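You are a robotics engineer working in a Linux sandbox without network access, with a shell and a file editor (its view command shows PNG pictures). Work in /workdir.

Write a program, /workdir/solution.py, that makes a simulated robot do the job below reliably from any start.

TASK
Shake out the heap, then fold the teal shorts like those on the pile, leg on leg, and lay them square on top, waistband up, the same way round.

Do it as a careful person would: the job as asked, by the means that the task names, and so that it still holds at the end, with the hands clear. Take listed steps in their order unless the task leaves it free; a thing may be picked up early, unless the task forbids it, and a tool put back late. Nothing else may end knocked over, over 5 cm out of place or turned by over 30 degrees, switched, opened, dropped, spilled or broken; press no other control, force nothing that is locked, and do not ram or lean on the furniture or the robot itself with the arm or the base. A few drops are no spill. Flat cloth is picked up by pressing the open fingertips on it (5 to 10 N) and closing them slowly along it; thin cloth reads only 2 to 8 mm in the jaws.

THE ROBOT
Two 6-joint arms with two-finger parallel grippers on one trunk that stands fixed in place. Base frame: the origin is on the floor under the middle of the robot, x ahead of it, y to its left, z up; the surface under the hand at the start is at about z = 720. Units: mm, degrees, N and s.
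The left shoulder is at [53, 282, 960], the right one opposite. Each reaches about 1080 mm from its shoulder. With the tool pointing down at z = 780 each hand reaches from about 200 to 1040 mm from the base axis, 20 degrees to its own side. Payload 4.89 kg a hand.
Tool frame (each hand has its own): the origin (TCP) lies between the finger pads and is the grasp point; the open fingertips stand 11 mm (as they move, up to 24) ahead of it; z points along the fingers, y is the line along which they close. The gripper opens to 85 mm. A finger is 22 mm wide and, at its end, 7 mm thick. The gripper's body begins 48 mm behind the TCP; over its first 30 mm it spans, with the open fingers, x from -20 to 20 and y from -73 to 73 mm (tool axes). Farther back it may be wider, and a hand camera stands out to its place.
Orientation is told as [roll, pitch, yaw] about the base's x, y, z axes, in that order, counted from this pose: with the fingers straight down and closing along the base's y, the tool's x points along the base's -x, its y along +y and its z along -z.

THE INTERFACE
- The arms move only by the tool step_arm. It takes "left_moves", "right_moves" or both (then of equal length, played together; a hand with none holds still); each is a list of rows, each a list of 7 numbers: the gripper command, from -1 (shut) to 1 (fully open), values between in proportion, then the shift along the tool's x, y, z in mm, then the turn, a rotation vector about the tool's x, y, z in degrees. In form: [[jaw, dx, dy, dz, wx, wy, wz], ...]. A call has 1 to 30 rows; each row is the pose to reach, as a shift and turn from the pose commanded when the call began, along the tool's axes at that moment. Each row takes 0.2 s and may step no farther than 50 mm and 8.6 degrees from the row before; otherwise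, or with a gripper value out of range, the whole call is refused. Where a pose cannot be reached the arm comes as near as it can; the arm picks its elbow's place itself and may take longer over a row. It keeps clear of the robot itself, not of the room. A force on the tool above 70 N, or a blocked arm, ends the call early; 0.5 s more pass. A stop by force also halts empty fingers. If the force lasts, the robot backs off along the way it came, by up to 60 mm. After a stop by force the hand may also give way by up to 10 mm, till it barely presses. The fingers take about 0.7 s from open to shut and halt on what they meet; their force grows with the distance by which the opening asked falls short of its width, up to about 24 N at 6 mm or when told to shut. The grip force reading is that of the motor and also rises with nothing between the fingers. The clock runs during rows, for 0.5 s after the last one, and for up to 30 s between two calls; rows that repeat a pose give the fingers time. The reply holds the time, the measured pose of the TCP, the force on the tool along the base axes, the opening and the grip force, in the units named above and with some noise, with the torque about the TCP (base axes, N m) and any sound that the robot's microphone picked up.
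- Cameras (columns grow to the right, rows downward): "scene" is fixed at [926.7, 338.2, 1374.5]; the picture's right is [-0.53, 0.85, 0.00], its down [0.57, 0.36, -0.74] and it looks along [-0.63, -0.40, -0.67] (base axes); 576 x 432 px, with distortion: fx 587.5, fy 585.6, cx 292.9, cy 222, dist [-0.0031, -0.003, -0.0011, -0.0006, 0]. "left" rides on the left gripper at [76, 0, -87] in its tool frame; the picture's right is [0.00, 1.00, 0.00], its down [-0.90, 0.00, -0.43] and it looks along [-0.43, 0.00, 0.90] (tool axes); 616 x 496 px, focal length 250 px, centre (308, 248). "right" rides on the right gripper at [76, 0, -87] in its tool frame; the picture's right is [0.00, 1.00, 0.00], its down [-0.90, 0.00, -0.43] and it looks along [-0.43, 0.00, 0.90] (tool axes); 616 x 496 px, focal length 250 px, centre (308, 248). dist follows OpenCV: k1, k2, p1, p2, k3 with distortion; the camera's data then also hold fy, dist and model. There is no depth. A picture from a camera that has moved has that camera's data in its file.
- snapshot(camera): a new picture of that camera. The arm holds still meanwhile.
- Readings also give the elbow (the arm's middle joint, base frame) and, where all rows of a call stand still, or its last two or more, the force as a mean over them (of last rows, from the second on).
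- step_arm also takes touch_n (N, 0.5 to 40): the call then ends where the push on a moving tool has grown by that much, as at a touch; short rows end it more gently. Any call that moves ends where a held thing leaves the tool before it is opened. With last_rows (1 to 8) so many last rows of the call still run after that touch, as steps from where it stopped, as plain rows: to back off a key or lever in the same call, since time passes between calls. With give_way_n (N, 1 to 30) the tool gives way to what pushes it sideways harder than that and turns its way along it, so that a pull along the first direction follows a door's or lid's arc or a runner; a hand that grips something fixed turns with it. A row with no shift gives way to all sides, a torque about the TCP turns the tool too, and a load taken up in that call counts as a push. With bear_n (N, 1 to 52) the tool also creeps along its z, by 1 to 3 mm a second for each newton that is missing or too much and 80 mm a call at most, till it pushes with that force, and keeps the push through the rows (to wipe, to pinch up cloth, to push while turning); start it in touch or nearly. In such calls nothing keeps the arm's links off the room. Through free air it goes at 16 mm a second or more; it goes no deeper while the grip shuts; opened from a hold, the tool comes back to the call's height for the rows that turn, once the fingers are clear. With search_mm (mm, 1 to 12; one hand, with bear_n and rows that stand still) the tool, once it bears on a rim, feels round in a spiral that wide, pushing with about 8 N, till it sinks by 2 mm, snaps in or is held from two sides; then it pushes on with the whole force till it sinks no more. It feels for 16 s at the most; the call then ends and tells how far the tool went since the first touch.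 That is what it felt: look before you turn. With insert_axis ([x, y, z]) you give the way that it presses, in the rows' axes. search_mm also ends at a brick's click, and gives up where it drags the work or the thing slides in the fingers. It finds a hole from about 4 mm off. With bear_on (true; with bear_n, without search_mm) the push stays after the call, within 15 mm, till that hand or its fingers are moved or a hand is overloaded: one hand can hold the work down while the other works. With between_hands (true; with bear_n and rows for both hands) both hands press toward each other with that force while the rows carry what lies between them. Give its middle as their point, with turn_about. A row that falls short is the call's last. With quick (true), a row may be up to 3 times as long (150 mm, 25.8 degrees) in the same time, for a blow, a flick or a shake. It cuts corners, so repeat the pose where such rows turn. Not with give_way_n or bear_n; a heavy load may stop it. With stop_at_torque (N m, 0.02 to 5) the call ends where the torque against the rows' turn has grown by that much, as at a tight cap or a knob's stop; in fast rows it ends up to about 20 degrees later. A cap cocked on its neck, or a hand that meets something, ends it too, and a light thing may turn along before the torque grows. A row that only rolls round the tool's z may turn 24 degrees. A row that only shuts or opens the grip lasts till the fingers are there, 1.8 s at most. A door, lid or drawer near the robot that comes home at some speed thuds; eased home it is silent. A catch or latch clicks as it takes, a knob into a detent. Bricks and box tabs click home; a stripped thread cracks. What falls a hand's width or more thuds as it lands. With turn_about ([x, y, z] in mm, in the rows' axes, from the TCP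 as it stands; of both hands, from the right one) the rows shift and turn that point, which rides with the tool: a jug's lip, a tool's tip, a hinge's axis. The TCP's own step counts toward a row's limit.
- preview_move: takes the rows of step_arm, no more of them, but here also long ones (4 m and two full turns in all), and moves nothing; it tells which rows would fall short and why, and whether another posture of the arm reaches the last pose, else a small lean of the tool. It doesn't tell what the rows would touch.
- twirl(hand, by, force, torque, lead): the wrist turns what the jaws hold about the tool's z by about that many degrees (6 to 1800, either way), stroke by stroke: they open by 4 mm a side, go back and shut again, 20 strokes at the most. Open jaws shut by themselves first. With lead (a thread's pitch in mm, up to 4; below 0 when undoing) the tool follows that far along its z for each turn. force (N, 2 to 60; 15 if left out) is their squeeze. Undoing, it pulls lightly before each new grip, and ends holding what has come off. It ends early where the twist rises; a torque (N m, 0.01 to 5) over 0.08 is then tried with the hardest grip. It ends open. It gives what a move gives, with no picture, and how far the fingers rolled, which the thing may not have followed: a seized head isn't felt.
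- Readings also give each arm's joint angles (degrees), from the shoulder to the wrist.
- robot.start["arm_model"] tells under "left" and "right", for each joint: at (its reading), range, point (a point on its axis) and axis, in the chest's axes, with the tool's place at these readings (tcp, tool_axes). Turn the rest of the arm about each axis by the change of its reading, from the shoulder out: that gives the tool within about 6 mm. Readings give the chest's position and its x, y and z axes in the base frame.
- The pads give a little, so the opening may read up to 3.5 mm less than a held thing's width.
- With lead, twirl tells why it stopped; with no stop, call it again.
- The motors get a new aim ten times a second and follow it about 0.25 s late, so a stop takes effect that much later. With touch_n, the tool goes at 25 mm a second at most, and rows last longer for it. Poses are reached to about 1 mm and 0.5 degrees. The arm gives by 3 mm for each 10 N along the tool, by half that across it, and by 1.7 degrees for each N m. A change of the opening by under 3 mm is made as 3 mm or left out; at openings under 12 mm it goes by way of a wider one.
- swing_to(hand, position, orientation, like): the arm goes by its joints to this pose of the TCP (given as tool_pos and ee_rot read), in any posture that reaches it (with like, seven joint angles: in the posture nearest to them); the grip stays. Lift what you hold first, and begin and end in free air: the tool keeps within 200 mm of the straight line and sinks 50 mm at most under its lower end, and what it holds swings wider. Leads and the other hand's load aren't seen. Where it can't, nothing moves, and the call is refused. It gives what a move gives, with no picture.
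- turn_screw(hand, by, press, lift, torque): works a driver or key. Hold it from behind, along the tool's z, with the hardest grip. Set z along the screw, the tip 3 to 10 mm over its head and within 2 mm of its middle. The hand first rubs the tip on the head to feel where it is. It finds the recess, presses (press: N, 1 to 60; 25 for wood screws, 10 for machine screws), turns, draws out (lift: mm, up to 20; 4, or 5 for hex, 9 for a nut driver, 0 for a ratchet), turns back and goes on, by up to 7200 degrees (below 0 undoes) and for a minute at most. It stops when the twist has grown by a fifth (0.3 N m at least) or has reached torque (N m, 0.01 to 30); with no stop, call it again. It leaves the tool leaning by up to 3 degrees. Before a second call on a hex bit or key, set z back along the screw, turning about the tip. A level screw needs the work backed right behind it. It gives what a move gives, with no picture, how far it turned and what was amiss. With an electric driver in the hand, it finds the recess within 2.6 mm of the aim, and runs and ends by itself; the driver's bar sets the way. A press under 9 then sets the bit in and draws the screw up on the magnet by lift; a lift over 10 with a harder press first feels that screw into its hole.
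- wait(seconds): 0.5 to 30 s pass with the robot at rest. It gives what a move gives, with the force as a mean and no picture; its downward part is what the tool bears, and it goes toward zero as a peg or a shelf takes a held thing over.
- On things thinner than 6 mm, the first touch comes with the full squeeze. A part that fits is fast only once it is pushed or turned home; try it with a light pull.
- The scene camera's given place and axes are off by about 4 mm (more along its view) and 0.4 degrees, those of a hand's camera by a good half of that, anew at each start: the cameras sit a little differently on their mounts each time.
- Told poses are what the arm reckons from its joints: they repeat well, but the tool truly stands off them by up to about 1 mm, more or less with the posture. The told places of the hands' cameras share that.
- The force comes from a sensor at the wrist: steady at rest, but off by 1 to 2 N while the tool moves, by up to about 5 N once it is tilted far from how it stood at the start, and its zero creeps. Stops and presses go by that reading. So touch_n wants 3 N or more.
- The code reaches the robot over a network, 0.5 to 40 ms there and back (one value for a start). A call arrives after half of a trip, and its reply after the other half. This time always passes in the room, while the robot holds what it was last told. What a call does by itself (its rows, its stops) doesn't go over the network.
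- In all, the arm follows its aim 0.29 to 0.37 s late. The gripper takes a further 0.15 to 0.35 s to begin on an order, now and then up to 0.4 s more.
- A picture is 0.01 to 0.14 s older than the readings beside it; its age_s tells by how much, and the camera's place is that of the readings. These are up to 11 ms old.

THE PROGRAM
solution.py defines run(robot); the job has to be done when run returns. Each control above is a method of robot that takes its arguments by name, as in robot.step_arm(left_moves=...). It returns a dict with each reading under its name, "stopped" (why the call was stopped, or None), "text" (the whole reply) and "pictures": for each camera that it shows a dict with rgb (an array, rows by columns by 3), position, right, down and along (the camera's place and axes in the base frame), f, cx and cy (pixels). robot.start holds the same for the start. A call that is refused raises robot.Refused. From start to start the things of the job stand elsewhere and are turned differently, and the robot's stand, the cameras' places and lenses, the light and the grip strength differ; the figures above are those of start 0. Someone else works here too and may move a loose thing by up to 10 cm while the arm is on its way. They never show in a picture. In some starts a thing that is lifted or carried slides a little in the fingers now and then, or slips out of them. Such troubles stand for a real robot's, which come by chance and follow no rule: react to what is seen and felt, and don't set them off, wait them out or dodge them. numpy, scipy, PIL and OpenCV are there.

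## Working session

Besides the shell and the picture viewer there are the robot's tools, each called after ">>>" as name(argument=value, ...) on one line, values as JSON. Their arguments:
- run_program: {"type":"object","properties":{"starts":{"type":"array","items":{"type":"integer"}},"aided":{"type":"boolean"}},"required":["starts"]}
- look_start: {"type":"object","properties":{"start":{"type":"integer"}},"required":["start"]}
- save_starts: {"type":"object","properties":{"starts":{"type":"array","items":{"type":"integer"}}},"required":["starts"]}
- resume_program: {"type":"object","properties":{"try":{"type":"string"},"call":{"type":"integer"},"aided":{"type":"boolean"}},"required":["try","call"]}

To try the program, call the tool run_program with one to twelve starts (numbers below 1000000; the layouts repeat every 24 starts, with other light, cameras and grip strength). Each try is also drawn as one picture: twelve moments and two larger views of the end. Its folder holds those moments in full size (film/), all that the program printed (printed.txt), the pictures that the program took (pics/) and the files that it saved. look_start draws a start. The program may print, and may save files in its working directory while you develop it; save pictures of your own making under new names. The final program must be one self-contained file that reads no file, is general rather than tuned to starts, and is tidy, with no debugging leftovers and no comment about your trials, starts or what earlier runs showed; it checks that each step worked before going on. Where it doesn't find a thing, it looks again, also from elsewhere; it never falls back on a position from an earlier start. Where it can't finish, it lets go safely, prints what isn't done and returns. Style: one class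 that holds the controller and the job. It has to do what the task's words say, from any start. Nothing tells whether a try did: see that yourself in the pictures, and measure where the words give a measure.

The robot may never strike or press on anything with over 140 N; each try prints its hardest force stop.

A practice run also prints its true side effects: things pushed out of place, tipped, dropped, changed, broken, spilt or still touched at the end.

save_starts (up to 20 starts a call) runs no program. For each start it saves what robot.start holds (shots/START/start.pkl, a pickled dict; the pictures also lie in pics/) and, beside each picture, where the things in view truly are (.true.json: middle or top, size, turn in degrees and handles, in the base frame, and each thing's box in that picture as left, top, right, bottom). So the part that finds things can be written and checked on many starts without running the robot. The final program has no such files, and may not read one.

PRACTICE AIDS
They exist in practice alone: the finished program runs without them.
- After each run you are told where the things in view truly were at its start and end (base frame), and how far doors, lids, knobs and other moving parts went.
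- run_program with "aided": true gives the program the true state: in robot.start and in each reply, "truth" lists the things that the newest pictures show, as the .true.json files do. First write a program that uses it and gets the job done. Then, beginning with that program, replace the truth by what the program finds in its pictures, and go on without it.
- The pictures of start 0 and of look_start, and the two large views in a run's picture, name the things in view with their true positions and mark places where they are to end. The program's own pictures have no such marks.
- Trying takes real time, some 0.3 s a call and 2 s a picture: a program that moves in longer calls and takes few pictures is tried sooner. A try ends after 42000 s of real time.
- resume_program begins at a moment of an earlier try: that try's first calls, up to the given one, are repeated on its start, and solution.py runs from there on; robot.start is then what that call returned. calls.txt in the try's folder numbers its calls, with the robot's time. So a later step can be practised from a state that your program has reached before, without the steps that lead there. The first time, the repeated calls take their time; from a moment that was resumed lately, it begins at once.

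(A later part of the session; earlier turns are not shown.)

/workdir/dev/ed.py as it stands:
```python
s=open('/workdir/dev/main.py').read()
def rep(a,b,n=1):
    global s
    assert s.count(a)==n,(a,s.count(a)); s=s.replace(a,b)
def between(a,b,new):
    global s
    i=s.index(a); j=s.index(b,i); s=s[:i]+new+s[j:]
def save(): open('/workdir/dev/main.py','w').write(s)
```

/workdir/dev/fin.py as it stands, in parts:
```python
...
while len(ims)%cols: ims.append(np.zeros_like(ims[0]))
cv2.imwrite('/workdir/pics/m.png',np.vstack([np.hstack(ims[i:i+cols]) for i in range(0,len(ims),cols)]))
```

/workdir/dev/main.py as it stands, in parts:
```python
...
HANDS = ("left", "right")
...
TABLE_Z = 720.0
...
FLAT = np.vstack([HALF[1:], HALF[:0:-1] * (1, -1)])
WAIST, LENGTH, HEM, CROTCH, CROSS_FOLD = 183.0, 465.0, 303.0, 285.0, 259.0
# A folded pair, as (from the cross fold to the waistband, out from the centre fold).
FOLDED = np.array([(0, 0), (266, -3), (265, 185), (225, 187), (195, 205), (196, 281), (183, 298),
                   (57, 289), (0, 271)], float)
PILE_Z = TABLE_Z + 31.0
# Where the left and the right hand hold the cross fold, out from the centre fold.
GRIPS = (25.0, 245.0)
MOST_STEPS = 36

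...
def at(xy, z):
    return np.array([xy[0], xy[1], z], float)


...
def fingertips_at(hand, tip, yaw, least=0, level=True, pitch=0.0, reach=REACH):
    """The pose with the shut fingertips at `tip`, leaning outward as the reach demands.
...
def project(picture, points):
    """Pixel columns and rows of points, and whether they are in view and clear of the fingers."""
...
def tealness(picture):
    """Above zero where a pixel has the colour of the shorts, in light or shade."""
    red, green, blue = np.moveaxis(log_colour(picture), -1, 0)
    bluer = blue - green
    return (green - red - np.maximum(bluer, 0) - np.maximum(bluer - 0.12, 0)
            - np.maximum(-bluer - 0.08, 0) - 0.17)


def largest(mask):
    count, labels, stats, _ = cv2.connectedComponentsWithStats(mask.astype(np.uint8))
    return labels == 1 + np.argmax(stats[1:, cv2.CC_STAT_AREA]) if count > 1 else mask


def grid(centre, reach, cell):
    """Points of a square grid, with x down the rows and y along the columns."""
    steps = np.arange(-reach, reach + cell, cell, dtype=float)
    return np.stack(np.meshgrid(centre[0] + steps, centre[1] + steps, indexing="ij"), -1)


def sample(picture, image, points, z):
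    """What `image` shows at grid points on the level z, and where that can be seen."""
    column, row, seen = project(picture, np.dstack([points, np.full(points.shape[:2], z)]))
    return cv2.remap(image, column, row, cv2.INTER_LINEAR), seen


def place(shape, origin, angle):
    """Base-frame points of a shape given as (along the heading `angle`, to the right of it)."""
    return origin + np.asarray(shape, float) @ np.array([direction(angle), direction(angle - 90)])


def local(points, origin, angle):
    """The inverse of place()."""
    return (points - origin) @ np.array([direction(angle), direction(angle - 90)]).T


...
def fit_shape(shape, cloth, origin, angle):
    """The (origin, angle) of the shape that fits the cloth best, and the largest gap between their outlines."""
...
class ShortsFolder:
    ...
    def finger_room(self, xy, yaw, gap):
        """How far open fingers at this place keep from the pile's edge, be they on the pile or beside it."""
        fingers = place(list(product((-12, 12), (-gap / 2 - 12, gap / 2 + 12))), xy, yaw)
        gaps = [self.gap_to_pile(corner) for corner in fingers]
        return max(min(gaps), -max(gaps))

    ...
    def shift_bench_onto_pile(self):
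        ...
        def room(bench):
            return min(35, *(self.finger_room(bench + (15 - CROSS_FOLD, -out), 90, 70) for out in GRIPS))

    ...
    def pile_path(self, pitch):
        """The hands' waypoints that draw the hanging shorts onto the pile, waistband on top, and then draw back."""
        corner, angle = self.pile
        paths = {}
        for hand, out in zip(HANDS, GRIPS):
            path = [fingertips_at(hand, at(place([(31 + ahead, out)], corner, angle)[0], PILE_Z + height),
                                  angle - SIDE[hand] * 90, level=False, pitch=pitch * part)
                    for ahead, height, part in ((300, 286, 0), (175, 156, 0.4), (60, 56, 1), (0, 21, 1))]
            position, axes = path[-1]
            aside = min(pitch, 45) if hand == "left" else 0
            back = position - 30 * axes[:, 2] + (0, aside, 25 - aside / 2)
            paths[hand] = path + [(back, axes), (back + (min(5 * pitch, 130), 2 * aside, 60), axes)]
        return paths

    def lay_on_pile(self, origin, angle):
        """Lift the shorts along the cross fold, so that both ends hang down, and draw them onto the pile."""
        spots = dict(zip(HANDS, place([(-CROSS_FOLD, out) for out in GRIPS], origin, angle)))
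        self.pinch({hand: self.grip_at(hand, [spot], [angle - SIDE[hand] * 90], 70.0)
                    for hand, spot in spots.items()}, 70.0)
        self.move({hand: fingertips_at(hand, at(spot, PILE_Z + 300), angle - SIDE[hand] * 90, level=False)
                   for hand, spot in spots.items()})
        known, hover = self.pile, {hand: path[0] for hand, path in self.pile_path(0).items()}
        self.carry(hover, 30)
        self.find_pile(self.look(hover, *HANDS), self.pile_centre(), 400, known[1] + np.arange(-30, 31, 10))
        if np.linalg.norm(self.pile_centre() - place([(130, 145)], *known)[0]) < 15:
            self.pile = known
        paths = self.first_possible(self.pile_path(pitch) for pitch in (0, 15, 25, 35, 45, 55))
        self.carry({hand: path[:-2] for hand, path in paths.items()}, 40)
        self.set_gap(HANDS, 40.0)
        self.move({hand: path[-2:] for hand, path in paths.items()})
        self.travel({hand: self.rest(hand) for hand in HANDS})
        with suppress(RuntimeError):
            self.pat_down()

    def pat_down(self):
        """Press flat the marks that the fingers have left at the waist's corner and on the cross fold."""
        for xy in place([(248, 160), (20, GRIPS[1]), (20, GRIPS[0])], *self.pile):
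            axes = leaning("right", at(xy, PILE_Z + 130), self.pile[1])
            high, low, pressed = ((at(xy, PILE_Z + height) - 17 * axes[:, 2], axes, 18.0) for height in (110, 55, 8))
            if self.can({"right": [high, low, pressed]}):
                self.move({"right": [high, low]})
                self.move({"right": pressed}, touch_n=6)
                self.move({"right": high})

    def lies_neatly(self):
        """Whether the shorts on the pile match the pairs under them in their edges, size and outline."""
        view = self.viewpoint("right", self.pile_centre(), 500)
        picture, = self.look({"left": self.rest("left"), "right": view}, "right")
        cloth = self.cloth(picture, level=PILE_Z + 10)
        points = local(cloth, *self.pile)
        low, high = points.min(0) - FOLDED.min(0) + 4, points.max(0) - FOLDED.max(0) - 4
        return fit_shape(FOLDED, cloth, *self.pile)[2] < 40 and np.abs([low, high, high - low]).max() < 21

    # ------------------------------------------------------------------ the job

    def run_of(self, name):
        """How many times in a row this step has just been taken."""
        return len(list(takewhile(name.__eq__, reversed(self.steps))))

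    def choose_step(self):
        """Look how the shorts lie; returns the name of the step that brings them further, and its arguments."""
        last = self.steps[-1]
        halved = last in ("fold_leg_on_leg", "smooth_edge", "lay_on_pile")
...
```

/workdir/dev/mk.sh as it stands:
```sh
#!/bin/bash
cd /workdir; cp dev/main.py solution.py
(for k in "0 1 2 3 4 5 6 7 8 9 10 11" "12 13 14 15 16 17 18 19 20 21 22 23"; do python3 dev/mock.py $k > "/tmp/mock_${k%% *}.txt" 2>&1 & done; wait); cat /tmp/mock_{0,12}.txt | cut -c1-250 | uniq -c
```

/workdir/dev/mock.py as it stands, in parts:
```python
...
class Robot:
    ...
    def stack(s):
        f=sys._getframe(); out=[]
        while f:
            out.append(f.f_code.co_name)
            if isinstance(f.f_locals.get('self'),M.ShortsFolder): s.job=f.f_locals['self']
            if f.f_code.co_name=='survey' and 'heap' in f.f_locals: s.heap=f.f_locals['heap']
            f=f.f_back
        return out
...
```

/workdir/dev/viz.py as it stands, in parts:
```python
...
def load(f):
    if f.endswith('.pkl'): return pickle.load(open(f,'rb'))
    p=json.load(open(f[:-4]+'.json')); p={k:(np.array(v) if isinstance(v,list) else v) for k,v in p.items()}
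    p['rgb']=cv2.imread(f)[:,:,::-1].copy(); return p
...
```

```bash
cd /workdir; grep -n "CROSS_FOLD\|GRIPS" dev/mock.py dev/hook.py dev/main.py; python3 - <<'E'
exec(open('/workdir/dev/ed.py').read())
rep('''WAIST, LENGTH, HEM, CROTCH, CROSS_FOLD = 183.0, 465.0, 303.0, 285.0, 259.0''','''WAIST, LENGTH, HEM, CROTCH = 183.0, 465.0, 303.0, 285.0''')
rep('''PILE_Z = TABLE_Z + 31.0
# Where the left and the right hand hold the cross fold, out from the centre fold.
GRIPS = (25.0, 245.0)
''','''# The least and the greatest of these measures that a picture shows of a neatly folded pair.
FOLDED_EDGES = np.array([(-5.0, -8.0), (274.0, 307.0)])
PILE_Z = TABLE_Z + 31.0
# Where the left and the right hand hold the cross fold, as (down from the waist, out from the centre fold).
GRIPS = np.array([(259.0, 25.0), (263.0, 245.0)])
''')
rep('''self.finger_room(bench + (15 - CROSS_FOLD, -out), 90, 70) for out in GRIPS''','''self.finger_room(bench + (15 - down, -out), 90, 70) for down, out in GRIPS''')
rep('''        for hand, out in zip(HANDS, GRIPS):
            path = [fingertips_at(hand, at(place([(31 + ahead, out)], corner, angle)[0], PILE_Z + height),''','''        for hand, (down, out) in zip(HANDS, GRIPS):
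            path = [fingertips_at(hand, at(place([(290 - down + ahead, out)], corner, angle)[0], PILE_Z + height),''')
rep('''place([(-CROSS_FOLD, out) for out in GRIPS], origin, angle)''','''place(GRIPS * (-1, 1), origin, angle)''')
rep('''        """Press flat the marks that the fingers have left at the waist's corner and on the cross fold."""
        for xy in place([(248, 160), (20, GRIPS[1]), (20, GRIPS[0])], *self.pile):''','''        """Press the corners flat, where the fingers have left their marks."""
        for xy in place([(245, 30), (248, 160), (188, 283), (20, 245), (20, 25)], *self.pile):''')
between('''        points = local(cloth, *self.pile)
''','''
    # ------------------------------------------------------------------ the job''','''        points = local(cloth, *self.pile)
        low, high = (points.min(0), points.max(0)) - FOLDED_EDGES
        tolerance = min(16 + 2 * self.steps.count("lay_on_pile"), 22)
        return fit_shape(FOLDED, cloth, *self.pile)[2] < 40 and np.abs([low, high, high - low]).max() < tolerance
''')
save()
E
dev/mk.sh | grep -v Done; awk 'length>120' dev/main.py; python3 -m pyflakes dev/main.py 2>&1 | head
```

```text
dev/main.py:45:WAIST, LENGTH, HEM, CROTCH, CROSS_FOLD = 183.0, 465.0, 303.0, 285.0, 259.0
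dev/main.py:51:GRIPS = (25.0, 245.0)
dev/main.py:599:            return min(35, *(self.finger_room(bench + (15 - CROSS_FOLD, -out), 90, 70) for out in GRIPS))
dev/main.py:897:        for hand, out in zip(HANDS, GRIPS):
dev/main.py:909:        spots = dict(zip(HANDS, place([(-CROSS_FOLD, out) for out in GRIPS], origin, angle)))
dev/main.py:929:        for xy in place([(248, 160), (20, GRIPS[1]), (20, GRIPS[0])], *self.pile):
      2 Trying again: the arms can't reach the left side of the shorts
      1 0 done 192 105 [875.  45.]
      1 1 done 154 82 [850. 110.]
      1 2 done 153 82 [850. 145.]
      1 3 done 150 82 [875.  91.]
      1 4 done 150 79 [820.  78.]
      1 5 done 148 79 [816. 110.]
      1 6 done 152 82 [850. 175.]
      1 7 done 148 79 [850.  79.]
      1 8 done 148 79 [820. 102.]
      1 9 done 152 82 [850. 106.]
      1 10 done 152 82 [840. 249.]
      1 11 done 152 82 [850. 150.]
      1 Trying again: the shorts do not lie neatly on the pile
      1 12 done 300 162 [ 850. -114.]
      1 13 done 151 82 [850.  60.]
      1 14 done 152 82 [850. 197.]
      1 15 done 152 82 [850. 114.]
      1 16 done 153 82 [850. 151.]
      1 17 done 152 82 [850. 138.]
      1 18 done 150 82 [850. 196.]
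      1 19 done 152 82 [808. 200.]
      1 20 done 152 82 [812. 200.]
      1 21 done 152 82 [850. 216.]
      1 22 done 152 82 [914. 143.]
      1 23 done 152 82 [840. 200.]
python3.13: No module named pyflakes
```

```bash
cd /workdir; cp dev/main.py solution.py; cp dev/main.py dev/main_v7.py; ls runs | sed 's/.*start//' | sort -n | uniq | tail -3
```

```text
132
138
139
```

>>> run_program(starts=[200,201,202,203,204,205,206,207,208,209,210,211])

```text
start 200: the program ran to its end; ended at 990 s after 855 calls; force stops 0; side effects: none; picture: runs/056_start200/film.png
truly, at the start (base frame, mm): teal shorts middle [562.0, 10.0, 752.0], its own corners (two of the hem, then the upper outer ends) [[571.0, 59.0, 721.0], [460.0, 48.0, 721.0], [445.0, -67.0, 725.0], [584.0, -87.0, 723.0]], the middle of its top edge [483.0, -16.0, 721.0], 18% lying open; folded grey shorts middle [366.0, -404.0, 744.0], turned -91.0 degrees; folded blue shorts middle [354.0, -410.0, 728.0], turned -92.0 degrees
truly, at the end (base frame, mm): teal shorts middle [351.0, -388.0, 761.0], its own corners (two of the hem, then the upper outer ends) [[420.0, -545.0, 754.0], [406.0, -543.0, 754.0], [472.0, -436.0, 786.0], [489.0, -435.0, 761.0]], the middle of its top edge [511.0, -278.0, 762.0], 30% lying open; folded grey shorts middle [366.0, -404.0, 744.0], turned -91.0 degrees; folded blue shorts middle [354.0, -410.0, 728.0], turned -92.0 degrees
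Trying again: the shorts do not lie neatly on the pile
Done: the shorts lie folded on the pile.

start 201: the program ran to its end; ended at 213 s after 207 calls; force stops 0; side effects: none; picture: runs/056_start201/film.png
truly, at the start (base frame, mm): teal shorts middle [534.0, -93.0, 752.0], its own corners (two of the hem, then the upper outer ends) [[554.0, -47.0, 721.0], [443.0, -34.0, 721.0], [404.0, -143.0, 725.0], [535.0, -192.0, 723.0]], the middle of its top edge [452.0, -102.0, 721.0], 18% lying open; folded grey shorts middle [417.0, -421.0, 744.0], turned -101.0 degrees; folded blue shorts middle [409.0, -416.0, 728.0], turned -102.0 degrees
truly, at the end (base frame, mm): teal shorts middle [413.0, -404.0, 762.0], its own corners (two of the hem, then the upper outer ends) [[447.0, -564.0, 756.0], [471.0, -571.0, 756.0], [550.0, -477.0, 749.0], [537.0, -480.0, 768.0]], the middle of its top edge [579.0, -306.0, 768.0], 31% lying open; folded grey shorts middle [417.0, -421.0, 744.0], turned -101.0 degrees; folded blue shorts middle [409.0, -416.0, 728.0], turned -102.0 degrees
Done: the shorts lie folded on the pile.

start 202: the program ran to its end; ended at 218 s after 208 calls; force stops 0; side effects: none; picture: runs/056_start202/film.png
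truly, at the start (base frame, mm): teal shorts middle [561.0, 138.0, 752.0], its own corners (two of the hem, then the upper outer ends) [[575.0, 185.0, 721.0], [463.0, 186.0, 721.0], [437.0, 73.0, 725.0], [573.0, 39.0, 723.0]], the middle of its top edge [480.0, 119.0, 721.0], 18% lying open; folded grey shorts middle [366.0, -259.0, 744.0], turned -76.0 degrees; folded blue shorts middle [356.0, -256.0, 728.0], turned -77.0 degrees
truly, at the end (base frame, mm): teal shorts middle [349.0, -244.0, 762.0], its own corners (two of the hem, then the upper outer ends) [[441.0, -367.0, 754.0], [460.0, -400.0, 763.0], [513.0, -236.0, 746.0], [484.0, -248.0, 776.0]], the middle of its top edge [463.0, -83.0, 771.0], 32% lying open; folded grey shorts middle [366.0, -259.0, 744.0], turned -76.0 degrees; folded blue shorts middle [356.0, -256.0, 728.0], turned -77.0 degrees
Done: the shorts lie folded on the pile.

start 203: the program ran to its end; ended at 381 s after 332 calls; force stops 0; side effects: none; picture: runs/056_start203/film.png
truly, at the start (base frame, mm): teal shorts middle [621.0, -25.0, 752.0], its own corners (two of the hem, then the upper outer ends) [[630.0, 23.0, 721.0], [519.0, 11.0, 721.0], [505.0, -104.0, 725.0], [644.0, -123.0, 723.0]], the middle of its top edge [543.0, -53.0, 721.0], 18% lying open; folded grey shorts middle [393.0, -359.0, 744.0], turned -90.0 degrees; folded blue shorts middle [382.0, -365.0, 728.0], turned -91.0 degrees
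truly, at the end (base frame, mm): teal shorts middle [371.0, -341.0, 762.0], its own corners (two of the hem, then the upper outer ends) [[440.0, -487.0, 754.0], [423.0, -502.0, 769.0], [523.0, -367.0, 754.0], [503.0, -404.0, 769.0]], the middle of its top edge [519.0, -227.0, 764.0], 30% lying open; folded grey shorts middle [393.0, -359.0, 744.0], turned -90.0 degrees; folded blue shorts middle [382.0, -365.0, 728.0], turned -91.0 degrees
Done: the shorts lie folded on the pile.

start 204: the program ran to its end; ended at 485 s after 448 calls; force stops 0; side effects: none; picture: runs/056_start204/film.png
truly, at the start (base frame, mm): teal shorts middle [595.0, -290.0, 752.0], its own corners (two of the hem, then the upper outer ends) [[603.0, -241.0, 721.0], [493.0, -254.0, 721.0], [480.0, -369.0, 725.0], [619.0, -387.0, 723.0]], the middle of its top edge [517.0, -318.0, 721.0], 18% lying open; folded grey shorts middle [463.0, -694.0, 744.0], turned -75.0 degrees; folded blue shorts middle [452.0, -691.0, 728.0], turned -76.0 degrees
truly, at the end (base frame, mm): teal shorts middle [440.0, -679.0, 762.0], its own corners (two of the hem, then the upper outer ends) [[543.0, -794.0, 754.0], [551.0, -818.0, 765.0], [601.0, -684.0, 762.0], [582.0, -693.0, 773.0]], the middle of its top edge [557.0, -523.0, 769.0], 30% lying open; folded grey shorts middle [463.0, -694.0, 744.0], turned -75.0 degrees; folded blue shorts middle [452.0, -691.0, 728.0], turned -76.0 degrees
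Trying again: the shorts do not lie neatly on the pile
Done: the shorts lie folded on the pile.

start 205: the program ran to its end; ended at 254 s after 248 calls; force stops 0; side effects: none; picture: runs/056_start205/film.png
truly, at the start (base frame, mm): teal shorts middle [617.0, -28.0, 752.0], its own corners (two of the hem, then the upper outer ends) [[620.0, 22.0, 721.0], [511.0, -2.0, 721.0], [510.0, -118.0, 725.0], [650.0, -122.0, 723.0]], the middle of its top edge [542.0, -63.0, 721.0], 18% lying open; folded grey shorts middle [468.0, -489.0, 744.0], turned -100.0 degrees; folded blue shorts middle [459.0, -484.0, 728.0], turned -101.0 degrees
truly, at the end (base frame, mm): teal shorts middle [453.0, -468.0, 762.0], its own corners (two of the hem, then the upper outer ends) [[483.0, -628.0, 753.0], [490.0, -643.0, 757.0], [599.0, -535.0, 755.0], [592.0, -529.0, 783.0]], the middle of its top edge [619.0, -350.0, 766.0], 31% lying open; folded grey shorts middle [468.0, -489.0, 744.0], turned -100.0 degrees; folded blue shorts middle [459.0, -484.0, 728.0], turned -101.0 degrees
Done: the shorts lie folded on the pile.

start 206: the program ran to its end; ended at 453 s after 403 calls; force stops 0; side effects: none; picture: runs/056_start206/film.png
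truly, at the start (base frame, mm): teal shorts middle [665.0, 143.0, 752.0], its own corners (two of the hem, then the upper outer ends) [[681.0, 190.0, 721.0], [570.0, 195.0, 721.0], [539.0, 84.0, 725.0], [673.0, 44.0, 723.0]], the middle of its top edge [584.0, 128.0, 721.0], 18% lying open; folded grey shorts middle [447.0, -318.0, 744.0], turned -86.0 degrees; folded blue shorts middle [437.0, -321.0, 728.0], turned -87.0 degrees
truly, at the end (base frame, mm): teal shorts middle [434.0, -302.0, 762.0], its own corners (two of the hem, then the upper outer ends) [[504.0, -439.0, 753.0], [527.0, -448.0, 759.0], [589.0, -332.0, 753.0], [570.0, -349.0, 767.0]], the middle of its top edge [576.0, -177.0, 767.0], 31% lying open; folded grey shorts middle [447.0, -318.0, 744.0], turned -86.0 degrees; folded blue shorts middle [437.0, -321.0, 728.0], turned -87.0 degrees
Trying again: stopped in row 18 (left hand): the held thing left the tool; the commanded pose is now the measured one
Done: the shorts lie folded on the pile.

start 207: the program ran to its end; ended at 453 s after 442 calls; force stops 0; side effects: none; picture: runs/056_start207/film.png
truly, at the start (base frame, mm): teal shorts middle [680.0, -34.0, 752.0], its own corners (two of the hem, then the upper outer ends) [[680.0, 16.0, 721.0], [573.0, -16.0, 721.0], [580.0, -132.0, 725.0], [720.0, -126.0, 723.0]], the middle of its top edge [608.0, -75.0, 721.0], 18% lying open; folded grey shorts middle [447.0, -411.0, 744.0], turned -99.0 degrees; folded blue shorts middle [438.0, -406.0, 728.0], turned -100.0 degrees
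truly, at the end (base frame, mm): teal shorts middle [436.0, -394.0, 763.0], its own corners (two of the hem, then the upper outer ends) [[450.0, -548.0, 755.0], [491.0, -576.0, 748.0], [584.0, -453.0, 750.0], [560.0, -462.0, 770.0]], the middle of its top edge [602.0, -286.0, 772.0], 31% lying open; folded grey shorts middle [447.0, -411.0, 744.0], turned -99.0 degrees; folded blue shorts middle [438.0, -406.0, 728.0], turned -100.0 degrees
Trying again: the shorts do not lie neatly on the pile
Done: the shorts lie folded on the pile.

start 208: the program ran to its end; ended at 281 s after 268 calls; force stops 0; side effects: none; picture: runs/056_start208/film.png
truly, at the start (base frame, mm): teal shorts middle [685.0, 86.0, 752.0], its own corners (two of the hem, then the upper outer ends) [[681.0, 136.0, 721.0], [577.0, 94.0, 721.0], [595.0, -20.0, 725.0], [733.0, -1.0, 723.0]], the middle of its top edge [617.0, 39.0, 721.0], 19% lying open; folded grey shorts middle [439.0, -367.0, 744.0], turned -85.0 degrees; folded blue shorts middle [429.0, -369.0, 728.0], turned -86.0 degrees
truly, at the end (base frame, mm): teal shorts middle [419.0, -349.0, 762.0], its own corners (two of the hem, then the upper outer ends) [[481.0, -493.0, 754.0], [505.0, -516.0, 762.0], [582.0, -373.0, 751.0], [560.0, -388.0, 769.0]], the middle of its top edge [558.0, -203.0, 769.0], 32% lying open; folded grey shorts middle [439.0, -367.0, 744.0], turned -85.0 degrees; folded blue shorts middle [429.0, -369.0, 728.0], turned -86.0 degrees
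Done: the shorts lie folded on the pile.

start 209: the program ran to its end; ended at 250 s after 246 calls; force stops 0; side effects: none; picture: runs/056_start209/film.png
truly, at the start (base frame, mm): teal shorts middle [707.0, 91.0, 752.0], its own corners (two of the hem, then the upper outer ends) [[704.0, 141.0, 721.0], [599.0, 103.0, 721.0], [613.0, -12.0, 725.0], [752.0, 2.0, 723.0]], the middle of its top edge [638.0, 47.0, 721.0], 18% lying open; folded grey shorts middle [484.0, -373.0, 744.0], turned -89.0 degrees; folded blue shorts middle [473.0, -378.0, 728.0], turned -90.0 degrees
truly, at the end (base frame, mm): teal shorts middle [470.0, -354.0, 762.0], its own corners (two of the hem, then the upper outer ends) [[526.0, -512.0, 753.0], [544.0, -526.0, 751.0], [630.0, -386.0, 752.0], [613.0, -398.0, 767.0]], the middle of its top edge [613.0, -211.0, 770.0], 32% lying open; folded grey shorts middle [484.0, -373.0, 744.0], turned -89.0 degrees; folded blue shorts middle [473.0, -378.0, 728.0], turned -90.0 degrees
Done: the shorts lie folded on the pile.

start 210: the program ran to its end; ended at 1366 s after 1189 calls; force stops 0; side effects: none; picture: runs/056_start210/film.png
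truly, at the start (base frame, mm): teal shorts middle [680.0, 356.0, 752.0], its own corners (two of the hem, then the upper outer ends) [[692.0, 404.0, 721.0], [581.0, 400.0, 721.0], [559.0, 287.0, 725.0], [696.0, 257.0, 723.0]], the middle of its top edge [600.0, 334.0, 721.0], 18% lying open; folded grey shorts middle [554.0, -70.0, 744.0], turned -92.0 degrees; folded blue shorts middle [543.0, -74.0, 728.0], turned -93.0 degrees
truly, at the end (base frame, mm): teal shorts middle [537.0, -56.0, 762.0], its own corners (two of the hem, then the upper outer ends) [[581.0, -205.0, 754.0], [613.0, -217.0, 750.0], [688.0, -106.0, 768.0], [662.0, -112.0, 773.0]], the middle of its top edge [680.0, 74.0, 771.0], 31% lying open; folded grey shorts middle [554.0, -70.0, 744.0], turned -92.0 degrees; folded blue shorts middle [543.0, -74.0, 728.0], turned -93.0 degrees
Trying again: stopped in row 18 (left hand): the held thing left the tool; the commanded pose is now the measured one
Trying again: stopped in row 5 (left hand): the held thing left the tool; the commanded pose is now the measured one
Trying again: the shorts do not lie neatly on the pile
Done: the shorts lie folded on the pile.

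start 211: the program ran to its end; ended at 391 s after 332 calls; force stops 0; side effects: none; picture: runs/056_start211/film.png
truly, at the start (base frame, mm): teal shorts middle [577.0, 116.0, 752.0], its own corners (two of the hem, then the upper outer ends) [[568.0, 164.0, 721.0], [469.0, 113.0, 721.0], [498.0, 1.0, 725.0], [634.0, 33.0, 723.0]], the middle of its top edge [514.0, 62.0, 721.0], 18% lying open; folded grey shorts middle [335.0, -306.0, 744.0], turned -83.0 degrees
truly, at the end (base frame, mm): teal shorts middle [314.0, -289.0, 761.0], its own corners (two of the hem, then the upper outer ends) [[389.0, -430.0, 753.0], [404.0, -435.0, 769.0], [467.0, -310.0, 760.0], [455.0, -343.0, 773.0]], the middle of its top edge [450.0, -163.0, 769.0], 30% lying open; folded grey shorts middle [335.0, -306.0, 744.0], turned -83.0 degrees; folded blue shorts middle [326.0, -306.0, 728.0], turned -84.0 degrees
Done: the shorts lie folded on the pile.
```

```bash
cd /workdir; ls runs/056_start201/pics | tail -4; cat runs/056_start201/pics/$(ls runs/056_start201/pics | grep json | tail -1); cat > dev/chk.py <<'E'
import sys,glob,json,cv2,numpy as np; sys.path.insert(0,'/workdir/dev')
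import main as M
from scipy.ndimage import binary_fill_holes
# chk.py cols rundir:x,y,yaw ...   last picture of a run against the pile's true box
def pic(f):
    j=json.load(open(f[:-4]+'.json')); p={k:(np.array(v,float) if isinstance(v,list) else v) for k,v in j.items()}
    p['rgb']=cv2.imread(f)[:,:,::-1].copy(); return p
cols=int(sys.argv[1]); ims=[]; res=0.9
for a in sys.argv[2:]:
    d,t=a.split(':'); x,y,yaw=map(float,t.split(',')); d=glob.glob('runs/'+d)[0]
    p=pic(sorted(glob.glob(d+'/pics/*right.png'))[-1]); go=np.array([x,y]); ga=yaw+90
    pts=M.grid(go,350,1.5); sc,seen=M.sample(p,M.tealness(p),pts,761.)
    P=M.local(pts[binary_fill_holes(M.largest((sc>0)&seen))],go,ga); half=np.array([139,158.5])
    lo,hi=P.min(0)+3+half,P.max(0)-3-half
    print(d[5:],'edges vs true box: fold %+.0f left %+.0f waist %+.0f hem %+.0f'%(-lo[0],-lo[1],hi[0],hi[1]),' size %+.0f x %+.0f'%tuple(hi-lo))
    us=np.arange(185,-185,-res); vs=np.arange(-200,200,res); Q=M.place(np.stack(np.meshgrid(us,vs,indexing='ij'),-1),go,ga)
    c,r,_=M.project(p,np.dstack([Q,np.full(Q.shape[:2],761)])); im=cv2.remap(p['rgb'],c,r,cv2.INTER_CUBIC)[:,:,::-1].copy()
    F=M.place(M.FOLDED-(136,151),np.zeros(2),-1)*(1,-1)
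    for S,col in ((F,(0,0,255)),(half*[(-1,-1),(1,-1),(1,1),(-1,1)],(0,255,0))):
        cv2.polylines(im,[np.round(np.c_[(S[:,1]+200)/res,(185-S[:,0])/res]).astype(np.int32)],True,col,1)
    cv2.putText(im,d[5:],(3,14),0,0.5,(255,255,255),1); ims.append(im)
while len(ims)%cols: ims.append(np.zeros_like(ims[0]))
cv2.imwrite('/workdir/pics/m.png',np.vstack([np.hstack(ims[i:i+cols]) for i in range(0,len(ims),cols)]))
E
python3 dev/chk.py 4 056_start200:366,-404,-91 056_start201:417,-421,-101 056_start202:366,-259,-76 056_start203:393,-359,-90 056_start204:463,-694,-75 056_start205:468,-489,-100 056_start206:447,-318,-86 056_start207:447,-411,-99 056_start208:439,-367,-85 056_start209:484,-373,-89 056_start210:554,-70,-92 056_start211:335,-306,-83
```

```text
176_right.json
176_right.png
235_right.json
235_right.png
{"position": [373.3, -417.9, 1218.9], "right": [0.0032, 1.0, -0.0044], "down": [0.9024, -0.001, 0.4307], "along": [0.4308, -0.0053, -0.9024], "f": 249.8, "cx": 308.0, "cy": 248.0, "age_s": 0.027}056_start200 edges vs true box: fold +2 left -10 waist -2 hem -14  size -0 x -25
056_start201 edges vs true box: fold -7 left -8 waist -3 hem -11  size -10 x -19
056_start202 edges vs true box: fold +3 left -2 waist -6 hem -2  size -3 x -3
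056_start203 edges vs true box: fold +12 left -3 waist -15 hem -2  size -4 x -5
056_start204 edges vs true box: fold +2 left -3 waist -7 hem -13  size -5 x -16
056_start205 edges vs true box: fold +3 left -0 waist -4 hem -1  size -1 x -2
056_start206 edges vs true box: fold -2 left -8 waist -2 hem -15  size -4 x -23
056_start207 edges vs true box: fold -2 left -10 waist -4 hem +0  size -5 x -10
056_start208 edges vs true box: fold +11 left -5 waist -10 hem -5  size +1 x -9
056_start209 edges vs true box: fold +3 left -1 waist -2 hem +3  size +1 x +2
056_start210 edges vs true box: fold +68 left +195 waist +68 hem -344  size +136 x -149
056_start211 edges vs true box: fold +8 left -5 waist -9 hem -15  size -0 x -20
```

View /workdir/pics/m.png

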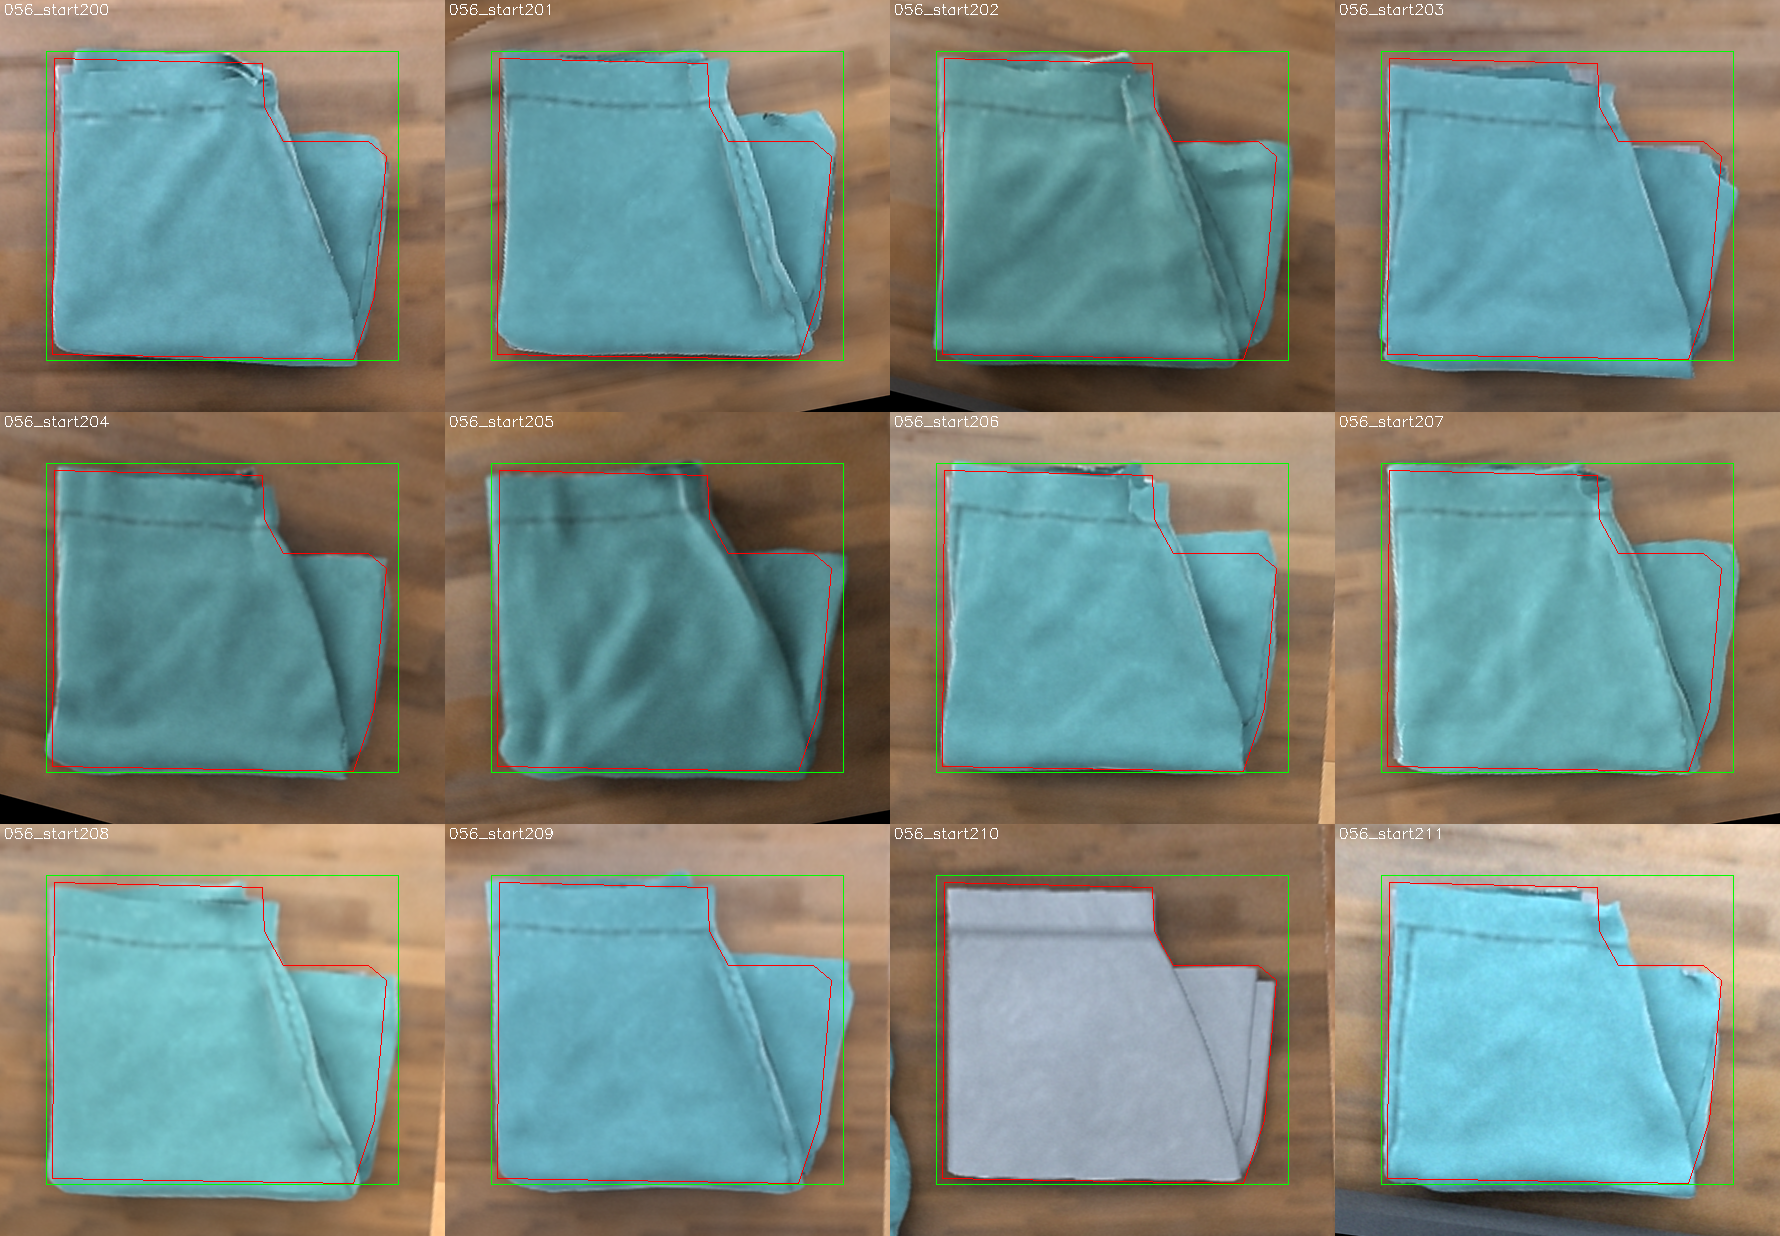

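```bash
cd /workdir; ls runs/056_start210/pics | grep png | sort -n | tr '\n' ' '; tail -3 runs/056_start210/calls.txt
```

```text
000_left.png 000_right.png 000_scene.png 004_left.png 005_right.png 010_left.png 011_right.png 015_left.png 034_right.png 059_right.png 091_left.png 092_right.png 109_left.png 154_left.png 155_right.png 159_left.png 177_right.png 199_right.png 229_left.png 230_right.png 234_left.png 273_left.png 274_right.png 278_left.png 295_right.png 317_right.png 345_left.png 346_right.png 371_left.png 372_right.png 396_left.png 397_right.png 421_left.png 422_right.png 439_right.png 467_left.png 468_right.png 492_left.png 493_right.png 517_left.png 518_right.png 535_right.png 563_left.png 564_right.png 581_right.png 609_left.png 610_right.png 626_right.png 654_left.png 655_right.png 659_left.png 684_right.png 705_right.png 733_left.png 734_right.png 757_left.png 758_right.png 795_left.png 796_right.png 809_left.png 810_right.png 866_right.png 870_right.png 909_left.png 924_right.png 945_right.png 972_left.png 973_right.png 1001_left.png 1002_right.png 1025_left.png 1026_right.png 1032_left.png 1057_right.png 1077_right.png 1105_left.png 1106_right.png 1129_left.png 1130_right.png 1167_left.png 1168_right.png 1180_left.png 1181_right.png 1194_left.png 1195_right.png 1251_right.png 1187 1363.1 s preview_move
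1188 1366.2 s step_arm
1189 1366.2 s snapshot
```

```bash
cd /workdir; sed -i "s|sorted(glob.glob(d+'/pics/\*right.png'))\[-1\]|max(glob.glob(d+'/pics/*right.png'),key=lambda f:int(f.split('/')[-1].split('_')[0]))|" dev/chk.py; python3 dev/chk.py 2 056_start200:366,-404,-91 056_start210:554,-70,-92; cp pics/m.png pics/m1.png
cat > dev/st.py <<'E'
import sys,glob,json,cv2,numpy as np; sys.path.insert(0,'/workdir/dev')
import main as M
# st.py rundir cols : bench pictures of an unaided run, seen from above
def pic(f):
    j=json.load(open(f[:-4]+'.json')); p={k:(np.array(v,float) if isinstance(v,list) else v) for k,v in j.items()}
    p['rgb']=cv2.imread(f)[:,:,::-1].copy(); return p
num=lambda f:int(f.split('/')[-1].split('_')[0]); ims=[]
for d in sys.argv[2:]:
  fs=sorted(glob.glob(d+'/pics/*.png'),key=num); R={num(f) for f in fs if 'right' in f}
  for f in fs:
    n=num(f)
    if n>12 and (('left' in f and n+1 in R) or ('right' in f and not any(num(g)==n-1 for g in fs) and abs(pic(f)['position'][2]-1220)<25 and n-max(num(g) for g in fs if num(g)<n)>45)):
        p=pic(f); pts=M.grid(p['position'][:2]+(60,0),400,3)[::-1,::-1]
        c,r,_=M.project(p,np.dstack([pts,np.full(pts.shape[:2],730)])); im=cv2.remap(p['rgb'],c,r,cv2.INTER_LINEAR)[:,:,::-1].copy()
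        cv2.putText(im,d[-3:]+' '+f.split('/')[-1][:-4],(3,14),0,0.5,(255,255,255),1); ims.append(im)
cols=int(sys.argv[1])
while len(ims)%cols: ims.append(np.zeros_like(ims[0]))
cv2.imwrite('/workdir/pics/m.png',np.vstack([np.hstack(ims[i:i+cols]) for i in range(0,len(ims),cols)]))
E
python3 dev/st.py 8 runs/056_start210 runs/056_start200
```

```text
056_start200 edges vs true box: fold +2 left -10 waist -2 hem -14  size -0 x -25
056_start210 edges vs true box: fold +4 left -12 waist -9 hem -13  size -5 x -25
```

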